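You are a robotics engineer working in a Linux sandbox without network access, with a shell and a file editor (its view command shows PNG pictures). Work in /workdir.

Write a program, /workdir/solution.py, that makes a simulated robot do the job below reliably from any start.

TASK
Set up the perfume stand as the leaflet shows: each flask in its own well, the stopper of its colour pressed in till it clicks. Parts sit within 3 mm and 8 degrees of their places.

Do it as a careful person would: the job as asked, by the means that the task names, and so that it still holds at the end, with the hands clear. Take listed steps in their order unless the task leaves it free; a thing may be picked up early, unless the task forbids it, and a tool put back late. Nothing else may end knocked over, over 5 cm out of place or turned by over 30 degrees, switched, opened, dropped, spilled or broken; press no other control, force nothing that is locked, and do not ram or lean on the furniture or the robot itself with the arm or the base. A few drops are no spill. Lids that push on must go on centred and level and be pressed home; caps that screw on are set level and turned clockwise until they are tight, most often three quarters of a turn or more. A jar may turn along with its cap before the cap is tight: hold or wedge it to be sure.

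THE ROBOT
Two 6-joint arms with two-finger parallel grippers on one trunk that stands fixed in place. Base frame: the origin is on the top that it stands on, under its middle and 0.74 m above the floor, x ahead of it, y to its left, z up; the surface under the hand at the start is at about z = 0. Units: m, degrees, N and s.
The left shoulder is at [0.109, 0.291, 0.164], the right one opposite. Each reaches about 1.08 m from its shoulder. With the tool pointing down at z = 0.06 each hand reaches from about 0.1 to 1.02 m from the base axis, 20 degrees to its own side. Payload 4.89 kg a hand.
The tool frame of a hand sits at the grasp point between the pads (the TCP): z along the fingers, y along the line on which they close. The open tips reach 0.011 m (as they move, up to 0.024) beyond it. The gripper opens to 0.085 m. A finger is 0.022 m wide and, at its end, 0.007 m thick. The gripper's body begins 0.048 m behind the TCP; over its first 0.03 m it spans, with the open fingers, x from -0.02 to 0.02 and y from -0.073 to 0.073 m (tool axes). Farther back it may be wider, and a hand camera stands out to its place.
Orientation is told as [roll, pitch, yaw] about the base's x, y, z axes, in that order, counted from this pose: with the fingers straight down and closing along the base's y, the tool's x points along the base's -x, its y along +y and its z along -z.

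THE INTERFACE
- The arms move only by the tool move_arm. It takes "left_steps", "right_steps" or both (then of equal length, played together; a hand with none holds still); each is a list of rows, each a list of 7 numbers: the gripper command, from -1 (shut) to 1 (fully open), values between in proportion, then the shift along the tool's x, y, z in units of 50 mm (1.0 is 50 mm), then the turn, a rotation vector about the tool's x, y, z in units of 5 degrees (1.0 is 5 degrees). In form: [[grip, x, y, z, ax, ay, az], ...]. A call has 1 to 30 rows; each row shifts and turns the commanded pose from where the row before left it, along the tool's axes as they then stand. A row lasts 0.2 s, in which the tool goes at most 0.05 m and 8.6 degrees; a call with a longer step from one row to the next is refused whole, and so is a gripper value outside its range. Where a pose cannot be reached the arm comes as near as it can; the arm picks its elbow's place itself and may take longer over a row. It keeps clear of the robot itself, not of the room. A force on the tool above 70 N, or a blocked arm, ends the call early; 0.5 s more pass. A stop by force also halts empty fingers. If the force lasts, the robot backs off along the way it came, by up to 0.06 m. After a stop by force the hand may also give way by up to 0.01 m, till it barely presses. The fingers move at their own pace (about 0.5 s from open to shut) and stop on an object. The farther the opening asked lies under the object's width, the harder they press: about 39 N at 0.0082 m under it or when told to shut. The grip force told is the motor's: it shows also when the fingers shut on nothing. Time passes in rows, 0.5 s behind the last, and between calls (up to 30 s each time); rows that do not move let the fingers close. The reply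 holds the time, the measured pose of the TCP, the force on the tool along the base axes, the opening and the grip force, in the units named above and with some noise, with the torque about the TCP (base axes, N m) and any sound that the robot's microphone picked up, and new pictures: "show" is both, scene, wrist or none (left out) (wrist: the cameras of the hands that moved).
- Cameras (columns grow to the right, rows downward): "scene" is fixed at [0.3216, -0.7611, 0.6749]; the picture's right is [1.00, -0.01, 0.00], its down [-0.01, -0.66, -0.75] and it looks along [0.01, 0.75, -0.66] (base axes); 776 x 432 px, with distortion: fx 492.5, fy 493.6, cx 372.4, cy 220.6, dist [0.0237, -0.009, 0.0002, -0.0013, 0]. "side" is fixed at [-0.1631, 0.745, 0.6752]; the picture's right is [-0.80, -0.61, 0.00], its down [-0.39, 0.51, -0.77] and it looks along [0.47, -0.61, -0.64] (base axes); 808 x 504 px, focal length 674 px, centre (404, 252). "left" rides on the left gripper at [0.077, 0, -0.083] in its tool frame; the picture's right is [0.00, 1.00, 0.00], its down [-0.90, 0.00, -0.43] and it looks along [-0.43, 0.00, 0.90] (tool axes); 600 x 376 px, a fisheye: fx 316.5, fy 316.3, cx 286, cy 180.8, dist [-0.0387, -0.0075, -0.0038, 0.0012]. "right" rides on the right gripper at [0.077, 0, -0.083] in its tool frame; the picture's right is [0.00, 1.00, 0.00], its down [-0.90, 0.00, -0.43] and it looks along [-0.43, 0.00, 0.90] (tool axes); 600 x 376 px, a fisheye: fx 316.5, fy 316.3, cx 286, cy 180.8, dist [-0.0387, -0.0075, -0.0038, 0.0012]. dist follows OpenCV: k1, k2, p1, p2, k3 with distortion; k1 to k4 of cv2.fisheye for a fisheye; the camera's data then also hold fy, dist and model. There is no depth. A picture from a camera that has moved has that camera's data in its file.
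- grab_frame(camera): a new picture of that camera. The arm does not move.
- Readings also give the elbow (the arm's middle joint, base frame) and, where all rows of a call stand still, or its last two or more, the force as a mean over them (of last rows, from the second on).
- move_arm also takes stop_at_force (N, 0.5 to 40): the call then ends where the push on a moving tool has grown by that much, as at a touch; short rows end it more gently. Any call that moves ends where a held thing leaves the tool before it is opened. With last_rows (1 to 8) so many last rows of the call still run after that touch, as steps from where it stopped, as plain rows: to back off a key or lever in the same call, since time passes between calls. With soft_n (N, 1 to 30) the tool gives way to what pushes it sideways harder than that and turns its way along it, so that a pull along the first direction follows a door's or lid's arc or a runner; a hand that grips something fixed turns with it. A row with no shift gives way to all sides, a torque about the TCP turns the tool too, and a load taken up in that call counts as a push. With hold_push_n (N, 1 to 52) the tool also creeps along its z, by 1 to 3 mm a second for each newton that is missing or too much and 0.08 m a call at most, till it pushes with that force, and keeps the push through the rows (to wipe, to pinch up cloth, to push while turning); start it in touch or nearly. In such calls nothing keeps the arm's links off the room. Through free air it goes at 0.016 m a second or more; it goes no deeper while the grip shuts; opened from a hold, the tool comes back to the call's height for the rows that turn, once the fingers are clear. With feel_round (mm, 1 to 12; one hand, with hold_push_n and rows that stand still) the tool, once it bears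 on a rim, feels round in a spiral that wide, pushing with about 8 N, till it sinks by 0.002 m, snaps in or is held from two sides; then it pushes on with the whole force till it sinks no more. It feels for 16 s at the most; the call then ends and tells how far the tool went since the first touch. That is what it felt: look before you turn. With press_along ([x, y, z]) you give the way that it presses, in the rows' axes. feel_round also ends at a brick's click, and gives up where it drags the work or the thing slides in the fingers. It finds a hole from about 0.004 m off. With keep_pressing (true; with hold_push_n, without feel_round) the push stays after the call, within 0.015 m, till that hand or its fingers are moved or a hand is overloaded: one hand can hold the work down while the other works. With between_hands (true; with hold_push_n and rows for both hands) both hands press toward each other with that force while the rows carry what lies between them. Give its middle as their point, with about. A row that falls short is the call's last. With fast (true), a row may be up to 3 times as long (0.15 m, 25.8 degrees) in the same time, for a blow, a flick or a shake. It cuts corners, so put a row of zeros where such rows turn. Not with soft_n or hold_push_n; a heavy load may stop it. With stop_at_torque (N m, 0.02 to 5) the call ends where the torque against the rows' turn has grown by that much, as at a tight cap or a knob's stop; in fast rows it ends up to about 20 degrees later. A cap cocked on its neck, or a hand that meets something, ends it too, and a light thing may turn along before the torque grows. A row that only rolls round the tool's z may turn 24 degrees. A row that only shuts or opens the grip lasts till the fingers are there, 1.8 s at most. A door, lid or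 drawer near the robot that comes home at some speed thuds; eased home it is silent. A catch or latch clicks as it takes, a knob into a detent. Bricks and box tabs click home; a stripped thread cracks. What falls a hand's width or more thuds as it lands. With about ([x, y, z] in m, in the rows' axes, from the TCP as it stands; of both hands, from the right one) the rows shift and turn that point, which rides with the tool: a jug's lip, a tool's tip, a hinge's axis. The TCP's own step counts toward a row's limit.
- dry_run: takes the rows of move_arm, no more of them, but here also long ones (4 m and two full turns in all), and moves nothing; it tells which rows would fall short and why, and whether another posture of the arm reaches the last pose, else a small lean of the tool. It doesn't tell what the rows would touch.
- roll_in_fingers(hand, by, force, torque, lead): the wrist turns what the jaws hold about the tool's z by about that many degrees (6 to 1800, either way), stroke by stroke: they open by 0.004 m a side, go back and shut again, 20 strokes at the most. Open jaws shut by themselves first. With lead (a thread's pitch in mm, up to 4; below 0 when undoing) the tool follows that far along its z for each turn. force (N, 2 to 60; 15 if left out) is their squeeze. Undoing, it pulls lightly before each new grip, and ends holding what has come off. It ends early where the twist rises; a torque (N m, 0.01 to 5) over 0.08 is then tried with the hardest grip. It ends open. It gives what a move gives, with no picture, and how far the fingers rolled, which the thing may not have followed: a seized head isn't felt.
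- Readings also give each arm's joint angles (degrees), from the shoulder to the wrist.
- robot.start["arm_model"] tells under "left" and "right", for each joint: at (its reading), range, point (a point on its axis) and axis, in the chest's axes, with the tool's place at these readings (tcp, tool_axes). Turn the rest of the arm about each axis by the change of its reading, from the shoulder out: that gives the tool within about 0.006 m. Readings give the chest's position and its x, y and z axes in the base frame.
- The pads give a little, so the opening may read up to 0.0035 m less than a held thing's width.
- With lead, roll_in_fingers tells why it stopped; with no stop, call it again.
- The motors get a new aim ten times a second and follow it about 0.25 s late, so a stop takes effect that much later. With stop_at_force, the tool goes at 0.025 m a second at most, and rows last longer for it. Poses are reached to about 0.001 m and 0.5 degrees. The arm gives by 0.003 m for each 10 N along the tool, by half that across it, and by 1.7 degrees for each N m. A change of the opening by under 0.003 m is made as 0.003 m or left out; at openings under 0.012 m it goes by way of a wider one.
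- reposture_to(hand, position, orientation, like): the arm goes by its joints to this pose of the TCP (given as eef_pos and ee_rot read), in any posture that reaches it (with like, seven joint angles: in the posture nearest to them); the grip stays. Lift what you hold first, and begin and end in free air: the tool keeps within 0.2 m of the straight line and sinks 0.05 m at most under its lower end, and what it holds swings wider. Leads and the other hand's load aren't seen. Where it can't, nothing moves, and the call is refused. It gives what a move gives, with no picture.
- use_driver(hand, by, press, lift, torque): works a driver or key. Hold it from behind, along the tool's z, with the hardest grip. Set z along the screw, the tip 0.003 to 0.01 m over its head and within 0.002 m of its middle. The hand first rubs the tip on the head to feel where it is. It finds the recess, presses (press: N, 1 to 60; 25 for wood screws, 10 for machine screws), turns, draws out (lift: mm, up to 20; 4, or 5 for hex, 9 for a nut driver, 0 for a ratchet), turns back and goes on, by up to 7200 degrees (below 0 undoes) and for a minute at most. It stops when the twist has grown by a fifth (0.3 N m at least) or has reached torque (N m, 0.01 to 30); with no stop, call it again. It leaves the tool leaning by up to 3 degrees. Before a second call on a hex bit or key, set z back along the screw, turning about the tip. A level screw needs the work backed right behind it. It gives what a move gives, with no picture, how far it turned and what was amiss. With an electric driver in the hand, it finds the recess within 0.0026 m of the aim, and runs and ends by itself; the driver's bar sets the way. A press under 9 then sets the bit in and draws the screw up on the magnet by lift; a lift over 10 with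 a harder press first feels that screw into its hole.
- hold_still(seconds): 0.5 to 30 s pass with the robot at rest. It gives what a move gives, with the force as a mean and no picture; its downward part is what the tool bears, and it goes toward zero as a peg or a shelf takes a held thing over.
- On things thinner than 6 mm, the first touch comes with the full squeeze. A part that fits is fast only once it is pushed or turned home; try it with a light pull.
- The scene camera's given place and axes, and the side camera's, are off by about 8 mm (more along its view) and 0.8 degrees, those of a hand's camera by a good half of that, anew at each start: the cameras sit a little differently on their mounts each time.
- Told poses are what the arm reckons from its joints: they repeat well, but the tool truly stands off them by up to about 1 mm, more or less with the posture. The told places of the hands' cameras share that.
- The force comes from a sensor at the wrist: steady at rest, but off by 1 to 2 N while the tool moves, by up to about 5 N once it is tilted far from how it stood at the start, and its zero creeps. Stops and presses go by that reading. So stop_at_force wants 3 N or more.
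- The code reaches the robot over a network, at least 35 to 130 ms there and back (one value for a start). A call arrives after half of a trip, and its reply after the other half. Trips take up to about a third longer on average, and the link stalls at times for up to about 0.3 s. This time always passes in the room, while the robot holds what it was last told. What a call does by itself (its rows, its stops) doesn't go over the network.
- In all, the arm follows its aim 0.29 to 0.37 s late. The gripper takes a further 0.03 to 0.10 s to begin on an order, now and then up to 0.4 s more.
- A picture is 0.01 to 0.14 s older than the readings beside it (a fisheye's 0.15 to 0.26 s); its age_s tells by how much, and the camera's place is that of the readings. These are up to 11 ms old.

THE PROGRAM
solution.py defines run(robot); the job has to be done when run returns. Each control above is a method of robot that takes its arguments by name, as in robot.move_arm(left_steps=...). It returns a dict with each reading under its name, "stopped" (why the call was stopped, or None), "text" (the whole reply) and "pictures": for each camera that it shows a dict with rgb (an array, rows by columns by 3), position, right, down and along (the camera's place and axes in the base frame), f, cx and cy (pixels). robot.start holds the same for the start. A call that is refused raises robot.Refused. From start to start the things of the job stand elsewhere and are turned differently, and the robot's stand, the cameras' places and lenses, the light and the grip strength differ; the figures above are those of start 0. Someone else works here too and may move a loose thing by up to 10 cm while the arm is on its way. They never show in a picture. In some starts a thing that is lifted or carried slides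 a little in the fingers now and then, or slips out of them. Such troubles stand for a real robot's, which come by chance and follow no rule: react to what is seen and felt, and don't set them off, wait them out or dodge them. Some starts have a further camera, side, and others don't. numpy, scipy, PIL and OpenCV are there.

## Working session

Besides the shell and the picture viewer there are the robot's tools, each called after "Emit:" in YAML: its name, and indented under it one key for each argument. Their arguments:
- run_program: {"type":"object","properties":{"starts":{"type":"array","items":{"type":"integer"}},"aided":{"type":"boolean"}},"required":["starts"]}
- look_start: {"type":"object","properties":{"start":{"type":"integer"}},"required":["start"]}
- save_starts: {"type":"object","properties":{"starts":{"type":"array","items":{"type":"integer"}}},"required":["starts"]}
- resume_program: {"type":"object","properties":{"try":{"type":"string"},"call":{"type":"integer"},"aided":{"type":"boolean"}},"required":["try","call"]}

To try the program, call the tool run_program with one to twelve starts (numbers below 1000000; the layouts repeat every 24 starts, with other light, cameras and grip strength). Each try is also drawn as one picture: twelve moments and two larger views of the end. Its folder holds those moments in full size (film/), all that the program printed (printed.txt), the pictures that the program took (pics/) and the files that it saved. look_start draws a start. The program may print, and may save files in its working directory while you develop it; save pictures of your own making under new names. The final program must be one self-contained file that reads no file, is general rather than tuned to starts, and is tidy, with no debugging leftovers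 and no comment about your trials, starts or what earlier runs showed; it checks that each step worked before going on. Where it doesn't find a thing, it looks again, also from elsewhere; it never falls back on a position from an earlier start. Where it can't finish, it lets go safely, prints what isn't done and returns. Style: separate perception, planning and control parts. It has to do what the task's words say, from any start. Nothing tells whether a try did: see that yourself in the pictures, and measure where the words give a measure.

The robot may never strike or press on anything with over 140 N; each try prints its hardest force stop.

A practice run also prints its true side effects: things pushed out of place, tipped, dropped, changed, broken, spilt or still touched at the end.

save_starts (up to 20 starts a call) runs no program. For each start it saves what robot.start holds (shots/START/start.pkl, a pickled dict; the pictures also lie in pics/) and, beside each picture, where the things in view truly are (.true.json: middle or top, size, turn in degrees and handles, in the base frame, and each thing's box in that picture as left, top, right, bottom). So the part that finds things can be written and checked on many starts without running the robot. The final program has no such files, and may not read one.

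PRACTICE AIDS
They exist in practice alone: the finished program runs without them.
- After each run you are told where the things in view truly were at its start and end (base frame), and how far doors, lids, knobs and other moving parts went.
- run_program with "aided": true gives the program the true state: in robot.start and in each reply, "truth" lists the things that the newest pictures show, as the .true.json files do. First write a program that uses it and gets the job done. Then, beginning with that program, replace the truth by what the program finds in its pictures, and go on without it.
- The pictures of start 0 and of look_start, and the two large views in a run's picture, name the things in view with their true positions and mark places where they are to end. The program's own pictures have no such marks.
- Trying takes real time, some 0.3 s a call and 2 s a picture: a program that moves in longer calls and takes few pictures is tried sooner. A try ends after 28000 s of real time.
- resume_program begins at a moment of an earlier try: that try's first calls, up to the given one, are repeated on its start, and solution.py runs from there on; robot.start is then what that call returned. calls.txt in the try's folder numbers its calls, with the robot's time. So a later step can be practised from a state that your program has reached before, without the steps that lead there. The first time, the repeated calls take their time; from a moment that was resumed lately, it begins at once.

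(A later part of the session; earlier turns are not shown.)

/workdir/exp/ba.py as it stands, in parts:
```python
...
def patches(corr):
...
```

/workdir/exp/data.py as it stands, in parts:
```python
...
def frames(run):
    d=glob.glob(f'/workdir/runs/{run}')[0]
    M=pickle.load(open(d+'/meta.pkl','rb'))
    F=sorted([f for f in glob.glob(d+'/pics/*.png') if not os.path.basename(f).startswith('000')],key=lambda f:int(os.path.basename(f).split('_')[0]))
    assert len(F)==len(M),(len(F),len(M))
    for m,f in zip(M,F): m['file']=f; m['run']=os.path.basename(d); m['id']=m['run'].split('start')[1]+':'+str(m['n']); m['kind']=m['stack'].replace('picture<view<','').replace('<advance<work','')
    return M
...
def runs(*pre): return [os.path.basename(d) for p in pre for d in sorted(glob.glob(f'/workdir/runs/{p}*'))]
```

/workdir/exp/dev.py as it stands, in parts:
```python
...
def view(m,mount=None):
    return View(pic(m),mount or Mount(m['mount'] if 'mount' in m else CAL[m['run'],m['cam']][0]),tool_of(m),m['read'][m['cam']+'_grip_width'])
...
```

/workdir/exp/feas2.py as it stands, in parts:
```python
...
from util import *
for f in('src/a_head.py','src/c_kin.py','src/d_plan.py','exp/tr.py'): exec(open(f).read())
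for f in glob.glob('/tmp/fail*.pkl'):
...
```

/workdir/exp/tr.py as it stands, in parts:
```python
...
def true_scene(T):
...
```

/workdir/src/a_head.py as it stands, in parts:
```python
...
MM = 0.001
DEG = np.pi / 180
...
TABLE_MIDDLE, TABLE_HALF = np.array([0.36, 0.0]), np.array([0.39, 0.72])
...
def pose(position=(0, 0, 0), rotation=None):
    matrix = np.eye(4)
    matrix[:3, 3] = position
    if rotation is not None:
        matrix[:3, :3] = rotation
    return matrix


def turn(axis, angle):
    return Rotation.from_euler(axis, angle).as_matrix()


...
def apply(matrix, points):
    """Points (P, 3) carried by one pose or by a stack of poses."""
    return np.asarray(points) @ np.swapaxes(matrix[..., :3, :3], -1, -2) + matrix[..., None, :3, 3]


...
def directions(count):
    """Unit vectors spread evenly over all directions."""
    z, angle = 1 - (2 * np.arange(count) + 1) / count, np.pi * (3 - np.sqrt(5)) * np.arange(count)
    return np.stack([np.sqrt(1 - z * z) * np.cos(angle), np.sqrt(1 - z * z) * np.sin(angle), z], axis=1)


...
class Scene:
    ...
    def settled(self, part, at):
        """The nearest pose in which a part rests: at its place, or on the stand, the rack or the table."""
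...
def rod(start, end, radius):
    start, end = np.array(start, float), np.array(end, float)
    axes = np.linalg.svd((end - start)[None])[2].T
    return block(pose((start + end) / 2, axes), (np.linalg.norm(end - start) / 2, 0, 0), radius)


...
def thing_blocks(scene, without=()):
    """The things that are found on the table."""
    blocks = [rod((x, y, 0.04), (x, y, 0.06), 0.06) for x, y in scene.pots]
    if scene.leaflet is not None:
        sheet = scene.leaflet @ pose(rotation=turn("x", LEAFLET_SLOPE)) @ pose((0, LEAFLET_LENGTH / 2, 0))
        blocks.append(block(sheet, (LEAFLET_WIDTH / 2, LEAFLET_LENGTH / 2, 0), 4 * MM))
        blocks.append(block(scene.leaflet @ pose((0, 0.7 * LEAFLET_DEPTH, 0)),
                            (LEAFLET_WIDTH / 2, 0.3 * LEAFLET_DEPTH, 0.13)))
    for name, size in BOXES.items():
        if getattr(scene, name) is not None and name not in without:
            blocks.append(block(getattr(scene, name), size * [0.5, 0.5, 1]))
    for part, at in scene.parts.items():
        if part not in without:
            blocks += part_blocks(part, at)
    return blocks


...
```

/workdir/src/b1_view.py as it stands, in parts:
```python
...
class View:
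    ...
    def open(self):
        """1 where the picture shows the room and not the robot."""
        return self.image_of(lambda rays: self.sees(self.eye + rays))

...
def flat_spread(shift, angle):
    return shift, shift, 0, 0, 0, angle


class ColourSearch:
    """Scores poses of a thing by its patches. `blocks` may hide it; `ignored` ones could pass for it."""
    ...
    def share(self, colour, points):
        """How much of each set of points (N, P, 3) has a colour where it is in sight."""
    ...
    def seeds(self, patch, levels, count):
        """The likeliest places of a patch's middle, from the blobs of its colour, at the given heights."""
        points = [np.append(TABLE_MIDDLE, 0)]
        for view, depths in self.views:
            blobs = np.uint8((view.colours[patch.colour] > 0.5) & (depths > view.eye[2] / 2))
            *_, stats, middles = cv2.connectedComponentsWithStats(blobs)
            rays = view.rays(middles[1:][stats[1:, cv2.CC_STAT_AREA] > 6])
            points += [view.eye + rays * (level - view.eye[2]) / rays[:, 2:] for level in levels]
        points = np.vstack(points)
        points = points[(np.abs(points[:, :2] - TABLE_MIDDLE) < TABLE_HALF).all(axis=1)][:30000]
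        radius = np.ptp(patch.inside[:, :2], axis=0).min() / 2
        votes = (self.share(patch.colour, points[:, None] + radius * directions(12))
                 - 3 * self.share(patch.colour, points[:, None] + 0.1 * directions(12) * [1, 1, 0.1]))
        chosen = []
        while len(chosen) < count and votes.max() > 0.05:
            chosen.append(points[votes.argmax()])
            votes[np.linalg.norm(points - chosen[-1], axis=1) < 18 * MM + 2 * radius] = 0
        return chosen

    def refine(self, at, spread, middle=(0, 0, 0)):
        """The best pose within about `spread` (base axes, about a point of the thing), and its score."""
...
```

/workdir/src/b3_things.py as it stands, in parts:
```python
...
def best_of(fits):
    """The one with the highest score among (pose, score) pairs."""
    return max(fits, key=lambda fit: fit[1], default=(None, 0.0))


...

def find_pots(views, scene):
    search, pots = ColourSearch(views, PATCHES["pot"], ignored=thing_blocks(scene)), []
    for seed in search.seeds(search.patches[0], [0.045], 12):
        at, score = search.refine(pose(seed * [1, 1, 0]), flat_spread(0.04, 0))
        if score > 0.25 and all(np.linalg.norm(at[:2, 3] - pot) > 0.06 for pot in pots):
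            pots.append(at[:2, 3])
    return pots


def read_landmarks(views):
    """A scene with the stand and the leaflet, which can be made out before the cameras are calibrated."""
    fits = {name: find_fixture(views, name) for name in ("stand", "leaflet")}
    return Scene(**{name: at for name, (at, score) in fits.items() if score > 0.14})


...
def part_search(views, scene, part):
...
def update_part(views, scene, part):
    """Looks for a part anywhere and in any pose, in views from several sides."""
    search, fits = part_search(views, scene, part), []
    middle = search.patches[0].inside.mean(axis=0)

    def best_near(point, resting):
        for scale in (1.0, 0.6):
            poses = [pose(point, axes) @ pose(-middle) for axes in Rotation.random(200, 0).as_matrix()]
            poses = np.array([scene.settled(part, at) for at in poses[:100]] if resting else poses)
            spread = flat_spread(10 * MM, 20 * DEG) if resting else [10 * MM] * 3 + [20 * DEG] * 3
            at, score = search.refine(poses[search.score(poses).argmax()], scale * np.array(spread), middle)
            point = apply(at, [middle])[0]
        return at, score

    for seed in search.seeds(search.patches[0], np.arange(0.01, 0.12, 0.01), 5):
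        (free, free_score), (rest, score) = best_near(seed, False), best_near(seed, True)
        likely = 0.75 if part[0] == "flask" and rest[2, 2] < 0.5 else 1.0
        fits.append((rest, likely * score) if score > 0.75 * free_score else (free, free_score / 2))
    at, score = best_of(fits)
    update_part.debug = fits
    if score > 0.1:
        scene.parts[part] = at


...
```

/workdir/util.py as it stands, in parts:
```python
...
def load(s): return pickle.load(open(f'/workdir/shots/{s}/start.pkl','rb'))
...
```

```bash
cd /workdir && cat src/e_ctl.py src/f_job.py
```

```text
# ======================================================================================
# CONTROL
# ======================================================================================

FULL_OPENING = 85 * MM
ROW_SHIFT, ROW_TURN, ROWS_PER_CALL = 50 * MM, 5 * DEG, 30


class Arm:
    """One arm: keeps its commanded pose, sends rows and reads what comes back."""

    def __init__(self, robot, hand):
        self.robot, self.hand = robot, hand
        self.reply = robot.start
        self.aim = self.tool
        self.opening = self.width

    @property
    def tool(self):
        angles = Rotation.from_euler("xyz", self.reply[f"{self.hand}_ee_rot"], degrees=True)
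        return pose(self.reply[f"{self.hand}_eef_pos"], angles.as_matrix() @ TOOL_DOWN)

    @property
    def force(self):
        return np.array(self.reply[f"{self.hand}_force"])

    @property
    def width(self):
        return self.reply[f"{self.hand}_grip_width"]

    @property
    def heard(self):
        return str(self.reply.get("heard") or "")

    def send(self, tools, **options):
        """One call through the given poses. Tells why it was stopped, or None."""
        grip = float(np.clip(2 * self.opening / FULL_OPENING - 1, -1, 1))
        rows, last = [], self.aim
        for tool in tools:
            shift, spin = step_between(last, tool)
            rows.append([grip] + np.r_[shift / ROW_SHIFT, spin / ROW_TURN].tolist())
            last = tool
        self.reply = self.robot.move_arm(**{f"{self.hand}_steps": rows}, **options)
        self.aim = self.tool if self.reply["stopped"] else last
        return self.reply["stopped"]

    def follow(self, tools, stride):
        """Along closely spaced poses through free air, easing in and out."""
        kept = [self.aim]
        for index, (tool, ahead) in enumerate(zip(tools, tools[1:])):
            distance, angle = gap_between(kept[-1], ahead)
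            if distance > stride or angle > 7.5 * DEG or index in (0, len(tools) - 2):
                kept.append(tool)
        kept = kept[1:] + [tools[-1]]
        for first in range(0, len(kept), ROWS_PER_CALL):
            distance, angle = self._reach(kept[first:first + ROWS_PER_CALL])
        if distance > 0.6 * MM or angle > 0.35 * DEG:
            self._reach(kept[-1:])

    def _reach(self, tools):
        """One call in free air. The aim is then taken from the readings, so that no error adds up."""
        stopped = self.send(tools)
        if stopped:
            raise Setback(f"the {self.hand} arm {stopped.split(';')[0]}")
        self.aim = self.tool
        distance, angle = gap_between(self.aim, tools[-1])
        if distance > 5 * MM or angle > 2.5 * DEG:
            raise Setback(f"the {self.hand} arm fell short")
        return distance, angle

    def line(self, goal, stride=20 * MM):
        self.follow(line_between(self.aim, goal, stride / 2, 3.5 * DEG), stride)

    def feel(self, goal, force=5.0, stride=4 * MM):
        """Straight and slowly toward a pose. True if a touch ended the move."""
        tools = line_between(self.aim, goal, stride)
        return any(self.send(tools[first:first + ROWS_PER_CALL], stop_at_force=force)
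                   for first in range(0, len(tools), ROWS_PER_CALL))

    def grip(self, opening):
        """Sets the fingers and waits till they are at rest."""
        self.opening = opening
        for _ in range(3):
            before = self.width
            self.send([self.aim])
            if abs(self.width - opening) < 2 * MM or abs(self.width - before) < 0.5 * MM:
                break

    def picture(self):
        """A picture from the hand, once the arm has been still for longer than its age."""
        self.send([self.aim])
        return self.robot.grab_frame(camera=self.hand)["pictures"][self.hand]


# ======================================================================================
# THE JOB
# ======================================================================================

SAFE_HEIGHT = 0.38
TRAVEL_OPENING = 33 * MM
SURVEY_POINTS = ((0.42, 0.36), (0.44, 0.06), (0.2, 0.04), (0.24, 0.32))  # on the left hand's side
CLOSE_RANGE, SURVEY_RANGE = 0.18, 0.48
PRESS_LIMIT = 55.0
TRIES_PER_PART = 10


class Job:
    """The steps of the job, each checked, and what to do when one of them fails."""

    def __init__(self, robot):
        self.robot = robot
        self.arms = {hand: Arm(robot, hand) for hand in HANDS}
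        self.arm = self.arms["right"]
        self.mounts = {hand: Mount() for hand in HANDS}
        self.scene = Scene()
        self.origins = {}
        self.held = None
        self.done = set()
        self.tries = dict.fromkeys(PARTS, 0)
        self.mishaps = []
        self.rng = np.random.default_rng(0)

    # ---- getting about

    def space(self, without=()):
        other = self.arms[other_hand(self.arm.hand)]
        opening = self.arm.width if self.held else max(self.arm.width, self.arm.opening)
        return Space(self.arm.hand, other.aim, scene_blocks(self.scene, without), opening, self.held)

    def travel(self, goal):
        try:
            self.arm.follow(self.space().route(self.arm.aim, goal, self.rng, bool(self.held)),
                            30 * MM if self.held else 43 * MM)
        except Setback:
            self.mishaps.append((self.arm.hand, goal))
            raise

    def park(self):
        self.travel(parked_tool(self.arm.hand))

    def use(self, hand):
        """Only one arm works at a time; the other one is parked."""
        if hand != self.arm.hand:
            self.park()
            self.arm = self.arms[hand]

    def bias(self, hand, tools):
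        """Keep to the arm at work, and away from poses at which something has gone wrong."""
        cost = np.full(len(tools), 0.0 if hand == self.arm.hand else 0.5)
        for other, tool in self.mishaps:
            apart = np.abs(tools - tool)
            alike = (apart[:, :3, 3].max(axis=1) < 0.06) & (apart[:, :3, :3].max(axis=(1, 2)) < 0.2)
            cost += 1.5 * alike * (other == hand)
        return cost

    # ---- looking

    def view(self):
        picture = self.arm.picture()
        return View(picture, self.mounts[self.arm.hand], self.arm.tool, self.arm.width)

    def look(self, target, distance, lean=0.0, yaw=None):
        for tool in plan_looks(self.space(), self.arm.aim, np.array(target), distance, lean, yaw):
            with contextlib.suppress(Setback):
                self.travel(tool)
                return self.view()
        raise Setback(f"the {self.arm.hand} hand finds no place to look from")

    def survey(self, scatter=0.0):
        """Views of the table on the working arm's side; `scatter` varies where from."""
        side = 1 if self.arm.hand == "left" else -1
        views = []
        for x, y in SURVEY_POINTS:
            dx, dy, lean, yaw = scatter * self.rng.uniform(-1, 1, 4) * (0.08, 0.1, 0.5, np.pi)
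            with contextlib.suppress(Setback):
                views.append(self.look((x + dx, side * y + dy, 0), SURVEY_RANGE, abs(lean), yaw))
        return views

    def survey_all(self, scatter=0.0):
        views = self.survey(scatter)
        self.use(other_hand(self.arm.hand))
        return views + self.survey(scatter)

    def prepare(self):
        """Clears the arms away, finds the things, and measures how each hand's camera sits."""
        for arm in self.arms.values():
            arm.line(shifted(arm.aim, UP * max(0.0, SAFE_HEIGHT - arm.aim[2, 3])), 40 * MM)
            arm.grip(TRAVEL_OPENING)
        self.use("left")
        views = []
        for attempt in range(3):
            views += self.survey_all(scatter=float(attempt > 0))
            self.scene = read_scene(views)
            if self.scene.stand is not None and self.scene.leaflet is not None:
                break
        if self.scene.stand is None:
            raise Setback("the stand is not found")
        for hand in (self.arm.hand, other_hand(self.arm.hand)):
            self.use(hand)
            stand = self.scene.stand
            close = [self.look(stand[:3, 3] + UP * STAND_TOP, distance, lean * DEG,
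                               yaw_of(stand) + yaw * DEG)
                     for distance, lean, yaw in ((0.19, 0, 90), (0.32, 15, 20), (0.19, 0, -90),
                                                 (0.26, 30, -60))]
            self.scene.stand = calibrate(close, stand)
            views += close
        self.scene = read_scene(views, self.scene.stand)
        self.origins = {name: getattr(self.scene, name) for name in BOXES}

    def search(self, part, near):
        """Looks for a part around where it last was, then over the whole table."""
        self.scene.parts.pop(part, None)
        views = []
        for attempt in range(near is None, 3):
            if attempt == 0:
                yaw = self.rng.uniform(-np.pi, np.pi)
                views += [self.look((*near[:2], 0.02), 0.3, 15 * DEG, yaw + k * 120 * DEG)
                          for k in range(3)]
            else:
                views += self.survey_all(scatter=attempt - 1.0)
            self.review(views, part)
            if part in self.scene.parts:
                return
        self.tries[part] += TRIES_PER_PART // 3
        raise Setback(f"the {name_of(part)} is not found")

    def review(self, views, part):
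        found = find_part(views, self.scene, part)
        if found is not None:
            self.scene.parts[part] = found

    def examine(self, part):
        """Measures a part's pose from close above."""
        for _ in range(2):
            at = self.scene.parts.get(part)
            if at is not None:
                found = track_part([self.look(middle_of(part, at), CLOSE_RANGE)], self.scene, part, at)
                if found is not None:
                    self.scene.parts[part] = found
                    return
            self.search(part, None if at is None else at[:3, 3])
        raise Setback(f"the {name_of(part)} is not seen from close by")

    # ---- taking and setting down

    def pick(self, part, grasp):
        arm, tool = self.arm, grasp.tool
        arm.grip(grasp.opening)
        self.travel(shifted(tool, UP * LIFT[part[0]]))
        self.confirm(part)
        if arm.feel(tool):
            self.mishaps.append((arm.hand, tool))
            raise Setback(f"the fingers touched something on the way to the {name_of(part)}")
        self.confirm(part)
        arm.grip(max(0.0, grasp.width - (9 * MM if grasp.width < 30 * MM else 4 * MM)))
        if abs(arm.width - grasp.width) > 2.5 * MM:
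            raise Setback(f"the fingers did not close on the {name_of(part)}")
        self.held = part, np.linalg.inv(arm.tool) @ self.scene.parts.pop(part)
        arm.line(shifted(tool, UP * LIFT[part[0]]), 12 * MM)
        self.check_load(self.view())

    def confirm(self, part):
        """Is the part still where it was measured?"""
        at = self.scene.parts[part]
        found = track_part([self.view()], self.scene, part, at)
        if found is None or gap_between(at, found)[0] > 3 * MM:
            raise Setback(f"the {name_of(part)} is no longer where it was")

    def check_load(self, view):
        """Measures how the part now sits in the fingers."""
        part, in_hand = self.held
        found = track_held(view, part, in_hand)
        if found is None:
            raise Setback(f"the {name_of(part)} does not sit well in the fingers")
        self.held = part, found

    def hover_over_home(self, part, goal):
        """Brings the held part over its place, by sight. Gives the tool pose that puts it there."""
        on_stand = np.linalg.inv(self.scene.stand) @ goal

        def hover():
            place = self.scene.stand @ on_stand @ np.linalg.inv(self.held[1])
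            return shifted(place, UP * LIFT[part[0]])

        for _ in range(4):
            self.travel(hover())
            view = self.view()
            self.check_load(view)
            stand = track_stand([view], self.scene, self.held)
            if stand is None:
                raise Setback("the stand is no longer where it was")
            self.scene.move_stand(stand)
            distance, angle = gap_between(self.arm.tool, hover())
            if distance < 4 * MM and angle < 5 * DEG:
                self.arm.line(hover())
                return shifted(hover(), -UP * LIFT[part[0]])
        raise Setback(f"the {name_of(part)} does not come to rest over its place")

    def release(self, at, opening):
        part, _ = self.held
        self.held = None
        self.scene.parts[part] = at
        self.arm.grip(opening)
        self.arm.line(shifted(self.arm.aim, UP * LIFT[part[0]]), 15 * MM)

    def lay_down(self, goal, opening):
        part, in_hand = self.held
        place = goal @ np.linalg.inv(in_hand)
        self.travel(shifted(place, UP * LIFT[part[0]]))
        self.arm.feel(shifted(place, -UP * 0.5 * MM), 4.0, 3 * MM)
        self.release(goal, opening)

    def seat_flask(self, part, plan):
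        arm = self.arm
        for _ in range(3):
            place = self.hover_over_home(part, plan.goal)
            arm.feel(shifted(place, -UP * 5 * MM), 5.0, 3 * MM)
            if (arm.tool - place)[2, 3] > 4 * MM:
                arm.send([arm.aim] * 3, hold_push_n=8, feel_round=4)
                arm.aim = arm.tool
            if (arm.tool - place)[2, 3] < 4 * MM:
                self.release(place @ self.held[1], plan.grasp.opening)
                return
            arm.line(shifted(place, UP * LIFT["flask"]), 12 * MM)
        raise Setback(f"the {name_of(part)} does not go into its well")

    def insert_stopper(self, part, plan):
        arm = self.arm
        for _ in range(3):
            place = self.hover_over_home(part, plan.goal)
            arm.feel(shifted(place, UP * 3 * MM), 4.0, 3 * MM)
            if (arm.tool - place)[2, 3] < 16 * MM:
                self.view()
                self.release(place @ self.held[1], plan.grasp.opening)
                return
            arm.line(shifted(place, UP * LIFT["stopper"]), 12 * MM)
        raise Setback(f"the {name_of(part)} does not go into the neck")

    def press(self, part):
        """Presses a stopper that stands in its flask till it clicks."""
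        hand, tool = plan_press(self.scene, part, self.arm.hand, self.arm.aim)
        self.use(hand)
        arm, above = self.arm, shifted(tool, UP * 20 * MM)
        self.travel(above)
        self.confirm(part)
        arm.grip(0.0)
        free = arm.force[2]
        if arm.feel(shifted(tool, UP * 3 * MM), 5.0, 3 * MM):
            raise Setback(f"the {name_of(part)} stands too high")
        clicked = False
        while not clicked and arm.force[2] - free < PRESS_LIMIT:
            if arm.send([shifted(arm.aim, -UP * 2 * MM)] * 2) or (arm.tool - tool)[2, 3] < -5 * MM:
                raise Setback(f"the fingertips did not bear on the {name_of(part)}")
            clicked = "snap" in arm.heard or "click" in arm.heard
        print(name_of(part), clicked, arm.force[2] - free, (arm.tool - tool)[2, 3])
        arm.line(above, 10 * MM)
        arm.grip(TRAVEL_OPENING)
        self.confirm(part)

    def make_room(self, part):
        shove = plan_shove(self.scene, part, self.origins)
        if shove is None:
            raise Setback(f"no hand can take the {name_of(part)}")
        name, hand, first, last = shove
        self.use(hand)
        self.arm.grip(20 * MM)
        self.travel(shifted(first, UP * 0.04))
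        if not self.arm.feel(first):
            self.arm.feel(last, 20.0)
        self.arm.line(shifted(self.arm.aim, unit((first - last)[:3, 3]) * 6 * MM))
        self.arm.line(shifted(self.arm.aim, UP * 0.04))
        at = getattr(self.scene, name)
        views = [self.look(at[:3, 3], 0.28, 15 * DEG, yaw_of(at) + yaw * DEG) for yaw in (90, -90)]
        update_boxes(views, self.scene)

    # ---- the order of things

    def advance(self, part):
        """Takes a part one step toward being done."""
        if part in self.scene.parts and part not in self.scene.installed():
            plan = plan_move(self.scene, part, self.bias)
            self.use(plan.hand if plan else self.arm.hand)
        self.examine(part)
        if part in self.scene.installed():
            if part[0] == "stopper":
                self.press(part)
            self.done.add(part)
            return
        plan = plan_move(self.scene, part, self.bias)
        if plan is None:
            self.make_room(part)
            return
        self.use(plan.hand)
        self.pick(part, plan.grasp)
        if not plan.to_insert:
            self.lay_down(plan.goal, plan.grasp.opening)
        elif part[0] == "flask":
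            self.seat_flask(part, plan)
        else:
            self.insert_stopper(part, plan)

    def next_part(self):
        """Flasks before stoppers; among them, the one that is easiest to get at."""
        def effort(part):
            if part in self.scene.installed():
                return -1
            plan = plan_move(self.scene, part, self.bias) if part in self.scene.parts else None
            return (plan.cost if plan else 50) + max(0, self.tries[part] - 3)

        for kind in ("flask", "stopper"):
            due = [part for part in PARTS if part[0] == kind and part not in self.done
                   and self.tries[part] < TRIES_PER_PART
                   and (kind == "flask" or ("flask", part[1]) in self.done)]
            if due:
                return min(due, key=effort)
        return None

    def recover(self):
        """Frees the hand after a setback: what it still holds is set down on the table."""
        arm = self.arm
        arm.send([arm.aim] * 2)
        if self.held and arm.width < arm.opening + 1.5 * MM:
            part, in_hand = self.held
            self.scene.parts[part] = on_table(part, arm.tool @ in_hand)
            self.held = None
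        if not self.held:
            arm.grip(max(arm.width + 6 * MM, 20 * MM) if arm.width > arm.opening + MM else arm.opening)
        rises = [shifted(arm.aim, UP * rise) for rise in (0.01, 0.03, 0.05)]
        arm.line(rises[np.argmax(self.space().clearance_at(rises))], 12 * MM)
        if self.held:
            part, in_hand = self.held
            at = arm.tool @ in_hand
            goal = plan_set_down(self.scene, self.arm.hand, part, in_hand, at, arm.width)
            self.lay_down(goal, arm.width + 10 * MM)
        arm.grip(TRAVEL_OPENING)

    def work(self):
        while part := self.next_part():
            self.tries[part] += 1
            try:
                self.advance(part)
            except (Setback, self.robot.Refused) as setback:
                print(f"Trying again: {setback}.")
                self.recover()


def run(robot):
    job = Job(robot)
    try:
        job.prepare()
        job.work()
        job.park()
    except (Setback, robot.Refused) as setback:
        print(f"Stopped: {setback}.")
    missing = [name_of(part) for part in PARTS if part not in job.done]
    print("Not done: " + ", ".join(missing) + "." if missing else "The perfume stand is set up.")
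```

```bash
cd /workdir && for f in exp/dev.py exp/tr.py exp/logger.py exp/hook.py exp/aid.py exp/p_scene.py exp/data.py; do echo "#### $f"; cat $f; done; cat util.py; ls; ls tries 2>/dev/null | tail -30
```

```text
#### exp/dev.py
exec(open('/workdir/exp/data.py').read())
import time
for f in sorted(glob.glob('/workdir/src/[a-d]*.py'))+['/workdir/exp/tr.py']: exec(compile(open(f).read(),f,'exec'))
np.set_printoptions(precision=2,suppress=True,linewidth=200)
def tool_of(m,h=None):
    h=h or m['cam']; return pose(m['read'][h+'_eef_pos'],Rotation.from_euler('xyz',m['read'][h+'_ee_rot'],degrees=True).as_matrix()@TOOL_DOWN)
CAL=pickle.load(open('/workdir/exp/cal.pkl','rb')) if os.path.exists('/workdir/exp/cal.pkl') else {}
def view(m,mount=None):
    return View(pic(m),mount or Mount(m['mount'] if 'mount' in m else CAL[m['run'],m['cam']][0]),tool_of(m),m['read'][m['cam']+'_grip_width'])
def overlay(v,items,k=1,box=None):
    im=np.clip(v.rgb,0,255).astype(np.uint8); o=np.zeros(2)
    if box is not None:
        c=np.round(v.project(box[0])).astype(int); r=box[1]; o=c-r; im=cv2.warpAffine(im,np.float32([[1,0,-o[0]],[0,1,-o[1]]]),(2*r,2*r))
    im=up(im,k)
    for outline,at,bl in items:
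        for p in Edges(v,outline,at,bl).pixels: cv2.circle(im,tuple(np.int32(((p-o+.5)*k-.5)*16).tolist()),8,(0,255,255),-1,16,4)
    return im
def everything(*p): return [m for r in runs(*(p or ('012','013'))) for m in frames(r)]
#### exp/tr.py
def true_pose(t):
    n=t['name']; x,y,z=t['centre']; a=t['yaw']*DEG
    if n=='leaflet': return flat_pose(x,y,a)@pose((0,-LEAFLET_DEPTH/2,0))
    if n.endswith('flask'): return flat_pose(x,y,a,z)@pose(rotation=turn('y',t['tilt']*DEG))@pose((0,0,-0.035))
    if n.endswith('stopper'): return flat_pose(x,y,a+np.pi,0.0095 if z<0.011 else z)@pose(rotation=turn('y',t['tilt']*DEG))@pose((0,0,0.0135))
    return flat_pose(x,y,a)
def true_scene(T):
    sc=Scene()
    for n,t in T.items():
        if n=='sandstone stand': sc.stand=true_pose(t)
        elif n=='stopper rack': sc.rack=true_pose(t)
        elif n=='leaflet': sc.leaflet=true_pose(t)
        elif 'pot' in n: sc.pots.append(t['centre'][:2])
        elif n.split()[0] in COLOURS: sc.parts[tuple(n.split()[::-1])]=true_pose(t)
    return sc
#### exp/logger.py
import pickle, sys as _sys, time as _time
class Logged:
    def __init__(s,r):
        s.r=r; s.start=r.start; s.Refused=r.Refused; s.n=0; s.f=open('log.txt','w'); s.meta=[]; s.last=r.start
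        s.T={}; s.note(r.start)
    def note(s,rep):
        for t in rep.get('truth') or []:
            s.T[t['name']+(' L' if 'pot' in t['name'] and t['centre'][1]>0 else '')]=t
    def __getattr__(s,name):
        def call(**k):
            rep=getattr(s.r,name)(**k); s.n+=1; s.note(rep)
            fr=_sys._getframe(1); st=[]; part=None
            while fr and fr.f_code.co_name not in('run','<module>'):
                st.append(fr.f_code.co_name); part=part or fr.f_locals.get('part'); fr=fr.f_back
            st='<'.join(x for x in st if x not in('send','<genexpr>'))
            if name=='grab_frame':
                h=k['camera']; s.f.write(f'{s.n} PIC {h} {part} {st}\n')
                s.meta.append(dict(n=s.n,cam=h,stack=st,part=part,T=dict(s.T),seen=[t['name'] for t in rep.get('truth') or []],read={a:b for a,b in s.last.items() if a[:4] in('left','righ')}))
                pickle.dump(s.meta,open('meta.pkl','wb'))
            elif 'left_eef_pos' in rep:
                s.last=rep; h='left' if 'left_steps' in k else 'right'
                s.f.write(f"{s.n} t={rep['time']} {h[0]} n={len(k.get(h+'_steps',[]))} { {a:b for a,b in k.items() if 'steps' not in a} or ''} {rep[h+'_eef_pos']} {rep[h+'_ee_rot']} F={rep[h+'_force']} w={rep[h+'_grip_width']} {rep.get('heard') or ''} {rep['stopped'] or ''} | {st}\n")
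            s.f.flush(); return rep
        return call
#### exp/hook.py
_run=run; _init=Job.__init__
def _i(s,r):
    global JOB; JOB=s; _init(s,r)
Job.__init__=_i
def run(robot):
    global LOG; LOG=Logged(robot); _run(LOG)
#### exp/aid.py
class Mount: pass
class View:
    def __init__(s,*a): pass
def read_scene(views,stand=None): return true_scene(LOG.T)
def calibrate(v,s): return true_pose(LOG.T['sandstone stand'])
def track_stand(v,sc,held=None): return true_pose(LOG.T['sandstone stand'])
def update_boxes(v,sc): t=true_scene(LOG.T); sc.rack=t.rack; sc.move_stand(t.stand)
def find_part(v,sc,part): return true_pose(LOG.T[name_of(part)])
def track_part(v,sc,part,at):
    t=LOG.T[name_of(part)]
    if part[0]=='flask': return true_pose(t)
    d=np.array(t['centre'])-apply(at,[(0,0,-.0135)])[0]; d[2]=0
    if np.linalg.norm(d)<0.012 and abs(t['tilt']-np.degrees(np.arccos(min(1,at[2,2]))))<15: return shifted(at,d)
def track_held(v,part,in_hand):
    t=LOG.T[name_of(part)]; at=JOB.arm.tool@in_hand
    d=np.array(t['centre'])-apply(at,[(0,0,-.0135 if part[0]=='stopper' else .035)])[0]; dt=t['tilt']-np.degrees(np.arccos(min(1,at[2,2])))
    if np.linalg.norm(d)>0.0018 or abs(dt)>2: print('  slid',LOG.n,part,np.round(JOB.arm.tool[:3,:3].T@d*1000,1),'tilt',round(dt),'yaw',t['yaw'],round(yaw_of(at)/DEG))
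    return np.linalg.inv(JOB.arm.tool)@shifted(at,d*(np.linalg.norm(d)>0.0018))
#### exp/p_scene.py
exec(open('/workdir/exp/dev.py').read())
def one(r):
    M=frames(r); L=[m for m in M if m['kind'].endswith('prepare')]; T=true_scene(L[-1]['T']); t=time.time()
    V=[view(m) for m in L]; sc=read_landmarks(V); update_boxes(V,sc); sc.pots=find_pots(V,sc)
    o=r[9:]+f" {max(gap_between(getattr(sc,n),getattr(T,n))[0]*1000 for n in ('stand','rack','leaflet')):.1f} p{len(sc.pots)}"
    for p in PARTS[::-1]:
        update_part(V,sc,p); a=sc.parts.get(p); d=update_part.debug
        good=max([s for x,s in d if gap_between(x,T.parts[p])[0]<.04]+[0]); bad=max([s for x,s in d if gap_between(x,T.parts[p])[0]>=.04]+[0])
        o+=f" | {p[0][0]}{p[1][0]} {good*100:.0f}/{bad*100:.0f} "+('None' if a is None else f"{gap_between(a,T.parts[p])[0]*1000:.0f} {np.degrees(np.arccos(min(1,a[:3,2]@T.parts[p][:3,2]))):.0f}")
    return o+f' {time.time()-t:.0f}s'
import multiprocessing as mp
for o in mp.Pool(2).imap(one,runs(*(sys.argv[1:] or ('012','013')))): print(o)
#### exp/data.py
import sys,os; sys.path[:0]=['/workdir']
from util import *
def frames(run):
    d=glob.glob(f'/workdir/runs/{run}')[0]
    M=pickle.load(open(d+'/meta.pkl','rb'))
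    F=sorted([f for f in glob.glob(d+'/pics/*.png') if not os.path.basename(f).startswith('000')],key=lambda f:int(os.path.basename(f).split('_')[0]))
    assert len(F)==len(M),(len(F),len(M))
    for m,f in zip(M,F): m['file']=f; m['run']=os.path.basename(d); m['id']=m['run'].split('start')[1]+':'+str(m['n']); m['kind']=m['stack'].replace('picture<view<','').replace('<advance<work','')
    return M
def pic(m):
    d=json.load(open(m['file'][:-4]+'.json')); d['rgb']=cv2.imread(m['file'])[...,::-1].copy(); return d
def runs(*pre): return [os.path.basename(d) for p in pre for d in sorted(glob.glob(f'/workdir/runs/{p}*'))]
import pickle, json, numpy as np, cv2, glob
def load(s): return pickle.load(open(f'/workdir/shots/{s}/start.pkl','rb'))
def truth(s):
    d={}
    for f in glob.glob(f'/workdir/shots/{s}/pics/*.true.json'):
        for t in json.load(open(f))['things']: d[t['name']]=t
    return d
def grid(ims,n):
    h=max(i.shape[0] for i in ims); w=max(i.shape[1] for i in ims)
    r=(len(ims)+n-1)//n
    G=np.zeros((r*h,n*w,3),np.uint8)
    for k,i in enumerate(ims):
        if i.ndim==2: i=np.dstack([i]*3)
        G[k//n*h:k//n*h+i.shape[0],k%n*w:k%n*w+i.shape[1]]=i
    return G
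def save(n,im): cv2.imwrite(n,im[...,::-1] if im.ndim==3 else im)
def pics(run,cams=('left','right')):
    out=[]
    for f in sorted(glob.glob(f'/workdir/runs/{run}*/pics/*.png'),key=lambda f:(f.split('/')[-3],int(f.split('/')[-1].split('_')[0]))):
        n=f.split('/')[-1][:-4]
        if n.split('_')[1] not in cams: continue
        d=json.load(open(f[:-4]+'.json')); d={k:(np.array(v) if isinstance(v,list) else v) for k,v in d.items()}
        d['rgb']=cv2.imread(f)[...,::-1].copy(); d['name']=n; d['hand']=n.split('_')[1]; out.append(d)
    return out
def lab(im,t):
    im=np.ascontiguousarray(im).copy(); cv2.putText(im,str(t),(3,14),0,0.5,(0,0,0),3); cv2.putText(im,str(t),(3,14),0,0.5,(255,255,0),1); return im
def up(im,k): return cv2.resize(im,None,fx=k,fy=k,interpolation=cv2.INTER_CUBIC)
exp
pics
runs
shots
solution.py
src
start0
util.py
v
```

```bash
cd /workdir && export OMP_NUM_THREADS=1 && time python exp/p_scene.py
```

```text
2 0.3 p2 | sb 48/19 2 1 | sg 45/17 0 1 | so 40/23 1 1 | sr 43/9 1 1 | fb 42/10 2 0 | fg 42/4 2 0 | fo 55/24 3 0 | fr 31/9 1 0 26s
6 1.5 p1 | sb 56/16 3 1 | sg 53/17 1 1 | so 37/25 2 2 | sr 51/16 1 1 | fb 41/8 1 0 | fg 40/6 1 0 | fo 55/12 2 0 | fr 26/15 2 0 26s
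24 1.0 p2 | sb 46/14 2 5 | sg 42/18 1 0 | so 49/22 1 0 | sr 48/15 1 1 | fb 37/7 2 0 | fg 42/15 1 0 | fo 40/26 2 0 | fr 31/5 3 0 26s
25 0.8 p2 | sb 53/19 1 0 | sg 55/14 2 1 | so 52/19 0 2 | sr 41/12 1 5 | fb 19/16 31 30 | fg 34/0 0 0 | fo 55/25 1 0 | fr 34/8 2 0 26s
27 1.0 p1 | sb 43/16 22 95 | sg 51/15 2 0 | so 39/21 3 1 | sr 48/14 1 0 | fb 35/11 1 0 | fg 45/8 1 0 | fo 55/24 1 0 | fr 34/5 2 0 28s
28 1.4 p1 | sb 38/13 3 3 | sg 53/18 0 1 | so 45/21 1 1 | sr 44/16 1 2 | fb 31/10 4 0 | fg 37/7 2 0 | fo 47/11 2 0 | fr 28/13 2 0 26s
29 1.3 p2 | sb 60/10 0 1 | sg 52/15 2 1 | so 57/22 1 3 | sr 48/12 1 1 | fb 32/15 4 0 | fg 46/18 6 0 | fo 59/27 2 0 | fr 34/8 1 0 32s
31 1.8 p2 | sb 39/15 3 0 | sg 50/15 1 0 | so 42/23 1 2 | sr 42/18 1 2 | fb 38/9 3 0 | fg 43/19 1 0 | fo 61/25 1 0 | fr 35/13 3 0 33s
32 0.7 p2 | sb 41/16 2 0 | sg 39/18 1 1 | so 32/21 1 3 | sr 41/15 3 0 | fb 34/12 2 0 | fg 45/12 1 0 | fo 50/23 2 0 | fr 32/7 0 0 27s
33 1.4 p2 | sb 55/14 1 0 | sg 56/14 1 0 | so 46/24 1 1 | sr 57/16 0 1 | fb 0/23 43 90 | fg 42/16 0 0 | fo 60/23 2 0 | fr 29/9 1 0 29s
34 1.5 p2 | sb 45/16 19 89 | sg 52/18 1 0 | so 42/20 2 4 | sr 49/10 1 1 | fb 36/5 3 0 | fg 47/21 4 0 | fo 61/23 1 0 | fr 31/14 3 0 27s
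35 1.6 p1 | sb 54/13 1 2 | sg 55/15 1 1 | so 37/27 2 0 | sr 42/17 1 1 | fb 36/8 4 0 | fg 45/14 8 0 | fo 52/26 1 0 | fr 32/2 3 0 26s
36 1.1 p2 | sb 43/17 2 2 | sg 47/15 1 1 | so 39/22 1 2 | sr 52/12 0 1 | fb 18/12 17 9 | fg 37/5 0 0 | fo 57/18 2 0 | fr 31/16 1 0 26s
37 1.1 p1 | sb 46/16 3 2 | sg 43/22 1 3 | so 44/20 2 1 | sr 39/12 1 1 | fb 36/11 0 0 | fg 46/11 2 0 | fo 54/20 2 0 | fr 26/10 2 0 26s
real	3m14.380s
user	5m44.690s
sys	0m2.014s
```

```bash
cd /workdir && export OMP_NUM_THREADS=1 && cat > exp/p_pot.py <<'E'
exec(open('/workdir/exp/dev.py').read())
def one(r):
    M=frames(r); L=[m for m in M if m['kind'].endswith('prepare')]; T=true_scene(L[-1]['T']); t=time.time()
    V=[view(m) for m in L]; sc=replace(T,pots=[],parts={})
    search=ColourSearch(V, PATCHES["pot"], ignored=thing_blocks(sc)); o=r[9:]+' true '+str(np.array(T.pots).round(2).tolist())+str(search.score(np.array([pose((*p,0)) for p in T.pots])))
    for seed in search.seeds(search.patches[0], [0.045], 12):
        at, score = search.refine(pose(seed * [1, 1, 0]), flat_spread(0.04, 0)); o+=f'\n    {seed[:2]} {at[:2,3]} {score:.2f}'
    return o
import multiprocessing as mp
for o in mp.Pool(2).imap(one,[r for r in runs('012','013') if r.split('start')[1] in ('6','27','35','2')]): print(o)
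E
python exp/p_pot.py; python - <<'E'
import sys; sys.path[:0]=['/workdir']
from util import *
for s in range(0,24,3):
    try: print(s,[(t['name'],t['centre'],t['size']) for f in glob.glob(f'/workdir/shots/{s}/pics/*scene.true.json') for t in json.load(open(f))['things'] if 'pot' in t['name']])
    except Exception as e: print(e)
E
```

```text
2 true [[0.66, 0.49], [0.64, -0.55]][0.54 0.47]
    [0.66 0.5 ] [0.68 0.53] 0.58
    [0.14 0.29] [0.14 0.32] 0.10
    [ 0.64 -0.52] [ 0.64 -0.56] 0.51
    [ 0.35 -0.44] [ 0.38 -0.45] 0.04
    [0.45 0.37] [0.46 0.34] 0.07
6 true [[0.64, -0.45], [0.66, 0.59]][0.42 0.51]
    [0.66 0.6 ] [0.66 0.58] 0.51
    [0.38 0.21] [0.36 0.23] 0.09
27 true [[0.64, -0.45], [0.66, 0.59]][0.5  0.52]
    [0.67 0.6 ] [0.68 0.63] 0.56
    [0.43 0.15] [0.44 0.16] 0.10
35 true [[0.66, 0.59], [0.64, -0.45]][0.4  0.45]
    [0.68 0.61] [0.68 0.63] 0.37
    [0.21 0.43] [0.2  0.44] 0.08
0 [('clay pot', [0.61, 0.59, 0.046], [0.092, 0.09, 0.091])]
3 [('clay pot', [0.64, -0.45, 0.046], [0.092, 0.09, 0.091])]
6 [('clay pot', [0.64, -0.45, 0.046], [0.092, 0.09, 0.091]), ('clay pot', [0.66, 0.59, 0.046], [0.092, 0.09, 0.091])]
9 [('clay pot', [0.66, 0.39, 0.046], [0.092, 0.09, 0.091]), ('clay pot', [0.64, -0.65, 0.046], [0.092, 0.09, 0.091])]
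12 [('clay pot', [0.64, -0.55, 0.046], [0.092, 0.09, 0.091])]
15 [('clay pot', [0.64, -0.45, 0.046], [0.092, 0.09, 0.091])]
18 [('clay pot', [0.64, -0.55, 0.046], [0.092, 0.09, 0.091])]
21 [('clay pot', [0.66, 0.49, 0.046], [0.092, 0.09, 0.091])]
```

```bash
cd /workdir && export OMP_NUM_THREADS=1 && python - <<'E'
import re
p='src/b3_things.py'; s=open(p).read()
old=s[s.index('def find_pots'):s.index('def read_landmarks')]
new='''def find_pots(views, scene):
    search, pots = ColourSearch(views, PATCHES["pot"], ignored=thing_blocks(scene)), []
    axes = [np.arange(middle - half, middle + half, 0.02) for middle, half in zip(TABLE_MIDDLE, TABLE_HALF)]
    places = np.array(list(itertools.product(*axes)))
    scores = search.score(np.array([pose((x, y, 0)) for x, y in places]))
    while scores.max() > 0.25:
        pots.append(places[scores.argmax()])
        scores[np.linalg.norm(places - pots[-1], axis=1) < 0.15] = 0
    return pots


'''
s=s.replace(old,new); open(p,'w').write(s)
p='src/b1_view.py'; s=open(p).read()
s=s.replace('''        radius = np.ptp(patch.inside[:, :2], axis=0).min() / 2
        votes = (self.share(patch.colour, points[:, None] + radius * directions(12))
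                 - 3 * self.share(patch.colour, points[:, None] + 0.1 * directions(12) * [1, 1, 0.1]))
''','''        radius = np.ptp(patch.inside[:, :2], axis=0).min() / 2
        votes = (self.share(patch.colour, points[:, None] + radius * directions(12))
                 - 3 * self.share(patch.colour, points[:, None] + 0.1 * directions(12) * [1, 1, 0.1]))
''')
open(p,'w').write(s)
E
cat > exp/p_seed.py <<'E'
exec(open('/workdir/exp/dev.py').read())
def one(r):
    M=frames(r); L=[m for m in M if m['kind'].endswith('prepare')]; T=true_scene(L[-1]['T']); t=time.time()
    V=[view(m) for m in L]; o=r[9:]
    t=time.time(); P=find_pots(V,replace(T,pots=[],parts={})); o+=f' {np.round(P,2).tolist()} {np.round(T.pots,2).tolist()} {time.time()-t:.1f}'
    p=('flask','blue')
    sc=replace(T,parts={k:v for k,v in T.parts.items() if k[0]=='stopper'})
    search=part_search(V,sc,p); mid=apply(T.parts[p],[search.patches[0].inside.mean(axis=0)])[0]
    for seed in search.seeds(search.patches[0], np.arange(0.01, 0.12, 0.01), 5): o+=f' {np.round((seed-mid)*1000)}'
    return o
import multiprocessing as mp
for o in mp.Pool(2).imap(one,runs('012','013')): print(o)
E
python exp/p_seed.py
```

```text
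2 [[0.67, 0.52], [0.65, -0.58]] [[0.66, 0.49], [0.64, -0.55]] 0.9 [  9.   1. -22.] [ 14. -12.  18.] [ -97. -204.   28.] [-74. 308.  78.] [-111. -179.   -2.]
6 [[0.67, 0.62], [0.65, -0.46]] [[0.64, -0.45], [0.66, 0.59]] 0.9 [10. -3.  8.] [-14.  12. -22.] [-190. -707.   68.] [-203. -744.   38.] [-229. -818.  -22.]
24 [[0.61, 0.6], [0.59, -0.46]] [[0.61, 0.59], [0.59, -0.45]] 0.8 [-15.   0.   8.] [ -5.  20. -22.] [-288. -882.   28.] [-301. -919.   -2.] [-267. -820.   78.]
25 [[0.65, -0.56], [0.67, 0.52]] [[0.66, 0.49], [0.64, -0.55]] 0.8 [ 9. -6.  8.] [-57. -64.  18.] [-72. -38. -12.] [ -72. -693.   18.] [-42. -90.  48.]
27 [[0.65, -0.48], [0.67, 0.6]] [[0.64, -0.45], [0.66, 0.59]] 0.8 [ 106. -274.  -22.] [ 6. -8.  8.] [-120. -613.   58.] [-134. -651.   28.] [-148. -688.   -2.]
28 [[0.65, -0.48], [0.67, 0.62]] [[0.64, -0.45]] 0.8 [-7.  6. -2.] [-90. 422.  78.] [-173. -729.  -12.] [-174.  -95.   78.] [-150. -665.   38.]
29 [[0.65, -0.52], [0.67, 0.56]] [[0.66, 0.54], [0.64, -0.5]] 0.8 [ 8. -4.  8.] [-201.   86.  -22.] [-214. -629.  -22.] [-196. -579.   18.] [-183. -541.   48.]
31 [[0.65, -0.48], [0.67, 0.6]] [[0.66, 0.59], [0.64, -0.45]] 0.8 [-6. -8.  8.] [  6.  11. -22.] [-369. -851.   78.] [-392. -914.   28.] [-415. -978.  -22.]
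32 [[0.65, -0.48], [0.67, 0.64]] [[0.64, -0.45], [0.66, 0.59]] 0.8 [ 6. -7.  8.] [ -1.  16. -22.] [ -368. -1025.   -22.] [-332. -923.   58.] [-355. -987.    8.]
33 [[0.67, 0.4], [0.65, -0.66]] [[0.66, 0.39], [0.64, -0.65]] 0.8 [  8.   7. -22.] [-120. -209.   58.] [ 11. -11.  18.] [-151. -156.   -2.] [-136. -183.   28.]
34 [[0.67, 0.54], [0.65, -0.52]] [[0.64, -0.5], [0.66, 0.54]] 0.8 [ -94. -230.  -22.] [-2.  9.  8.] [  3. -13. -22.] [ -95. -209.    8.] [-384.   13.   68.]
35 [[0.65, -0.46], [0.67, 0.62]] [[0.66, 0.59], [0.64, -0.45]] 0.9 [  5.   2. -22.] [13. -1. 18.] [ -89. -278.   68.] [-85. 256.  78.] [-119. -226.    8.]
36 [[0.67, 0.5], [0.65, -0.58]] [[0.64, -0.55], [0.66, 0.49]] 0.9 [-12.   5.   8.] [-527. -748.   78.] [-545. -799.   38.] [-573. -875.  -22.] [-559. -837.    8.]
37 [[0.67, 0.46], [0.65, -0.62]] [[0.64, -0.6], [0.66, 0.44]] 0.8 [  3. -14.   8.] [-235. -331.   58.] [-259. -288.    8.] [-274. -263.  -22.] [  8.  14. -22.]
```

```bash
cd /workdir && export OMP_NUM_THREADS=1 && python - <<'E'
p='src/b3_things.py'; s=open(p).read()
old=s[s.index('    def best_near'):s.index('    at, score = best_of(fits)')]
new='''    def best_near(point, turns, resting=True):
        spread = np.array(flat_spread(10 * MM, 20 * DEG) if resting else [10 * MM] * 3 + [20 * DEG] * 3)
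        for scale in (1.0, 0.6):
            poses = [pose(point, axes) @ pose(-middle) for axes in turns]
            poses = np.array([scene.settled(part, at) for at in poses] if resting else poses)
            at, score = search.refine(poses[search.score(poses).argmax()], scale * spread, middle)
            point = apply(at, [middle])[0]
        return at, score

    any_turns = Rotation.random(200, 0).as_matrix()
    for seed in search.seeds(search.patches[0], np.arange(0.01, 0.12, 0.01), 5):
        free, free_score = best_near(seed, any_turns, resting=False)
        rest, score = best_near(seed, any_turns[:100])
        if part[0] == "flask":
            upright = best_near(seed, [turn("z", yaw * DEG) for yaw in range(0, 180, 15)])
            rest, score = best_of([upright, (rest, 0.75 * score)])
        fits.append((rest, score) if score > 0.6 * free_score else (free, free_score / 2))
'''
s=s.replace(old,new); open(p,'w').write(s)
p='src/a_head.py'; s=open(p).read()
s=s.replace("rod((x, y, 0.04), (x, y, 0.06), 0.06)","rod((x, y, 0.02), (x, y, 0.04), 0.085)"); open(p,'w').write(s)
E
sed -i 's/score > 0.6 \* free_score/score > (0.6 if part[0] == "flask" else 0.75) * free_score/' src/b3_things.py
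python exp/p_scene.py
```

```text
2 0.3 p2 | sb 48/19 2 1 | sg 45/17 0 1 | so 40/23 1 1 | sr 43/9 1 1 | fb 41/14 2 0 | fg 43/4 0 0 | fo 55/24 3 0 | fr 30/9 2 0 28s
6 1.5 p2 | sb 56/16 3 1 | sg 53/17 1 0 | so 37/25 2 2 | sr 51/16 1 1 | fb 41/10 1 0 | fg 39/15 1 0 | fo 53/11 2 0 | fr 26/14 2 0 29s
24 1.0 p2 | sb 46/14 2 5 | sg 42/18 1 0 | so 49/22 1 0 | sr 48/15 1 1 | fb 38/11 2 0 | fg 42/19 2 0 | fo 41/26 2 0 | fr 32/5 3 0 29s
25 0.8 p2 | sb 53/19 1 0 | sg 55/14 2 1 | so 52/19 0 2 | sr 41/12 1 5 | fb 34/20 1 0 | fg 33/0 1 0 | fo 54/24 1 0 | fr 34/8 2 0 27s
27 1.0 p2 | sb 43/16 22 95 | sg 51/15 2 0 | so 39/21 3 1 | sr 48/14 1 0 | fb 35/13 1 0 | fg 43/12 2 0 | fo 55/26 0 0 | fr 34/5 0 0 28s
28 1.4 p2 | sb 38/13 3 3 | sg 53/18 0 1 | so 45/21 1 1 | sr 44/16 1 2 | fb 30/11 2 0 | fg 36/10 2 0 | fo 50/25 0 0 | fr 30/13 2 0 30s
29 1.3 p2 | sb 60/10 0 1 | sg 52/15 2 1 | so 57/22 1 3 | sr 48/12 1 1 | fb 29/17 4 0 | fg 45/18 3 0 | fo 57/27 3 0 | fr 33/8 3 0 30s
31 1.8 p2 | sb 39/15 3 0 | sg 50/15 1 0 | so 42/23 1 2 | sr 42/18 1 2 | fb 38/10 3 0 | fg 43/17 2 0 | fo 60/24 1 0 | fr 36/13 2 0 31s
32 0.7 p2 | sb 41/16 2 0 | sg 39/18 1 1 | so 32/21 1 3 | sr 41/15 3 0 | fb 35/12 2 0 | fg 41/16 1 0 | fo 53/23 1 0 | fr 32/7 0 0 29s
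33 1.4 p2 | sb 55/14 1 0 | sg 56/14 1 0 | so 46/24 1 1 | sr 57/16 0 1 | fb 26/15 6 0 | fg 42/6 0 0 | fo 62/23 3 0 | fr 29/9 1 0 30s
34 1.5 p2 | sb 45/16 19 89 | sg 52/18 1 0 | so 42/20 2 4 | sr 49/10 1 1 | fb 36/5 1 0 | fg 45/10 3 0 | fo 63/23 1 0 | fr 30/14 3 0 30s
35 1.6 p2 | sb 54/13 1 2 | sg 55/15 1 1 | so 37/27 2 0 | sr 42/17 1 1 | fb 36/10 3 0 | fg 46/21 7 0 | fo 52/26 1 0 | fr 32/4 3 0 29s
36 1.1 p2 | sb 43/16 2 2 | sg 47/15 1 1 | so 39/22 1 2 | sr 52/12 0 1 | fb 32/13 2 0 | fg 37/5 1 0 | fo 58/17 1 0 | fr 31/16 5 0 28s
37 1.1 p2 | sb 46/16 3 2 | sg 43/22 1 3 | so 44/20 2 1 | sr 39/12 1 1 | fb 34/15 0 0 | fg 48/11 3 0 | fo 53/21 2 0 | fr 27/10 2 0 29s
```

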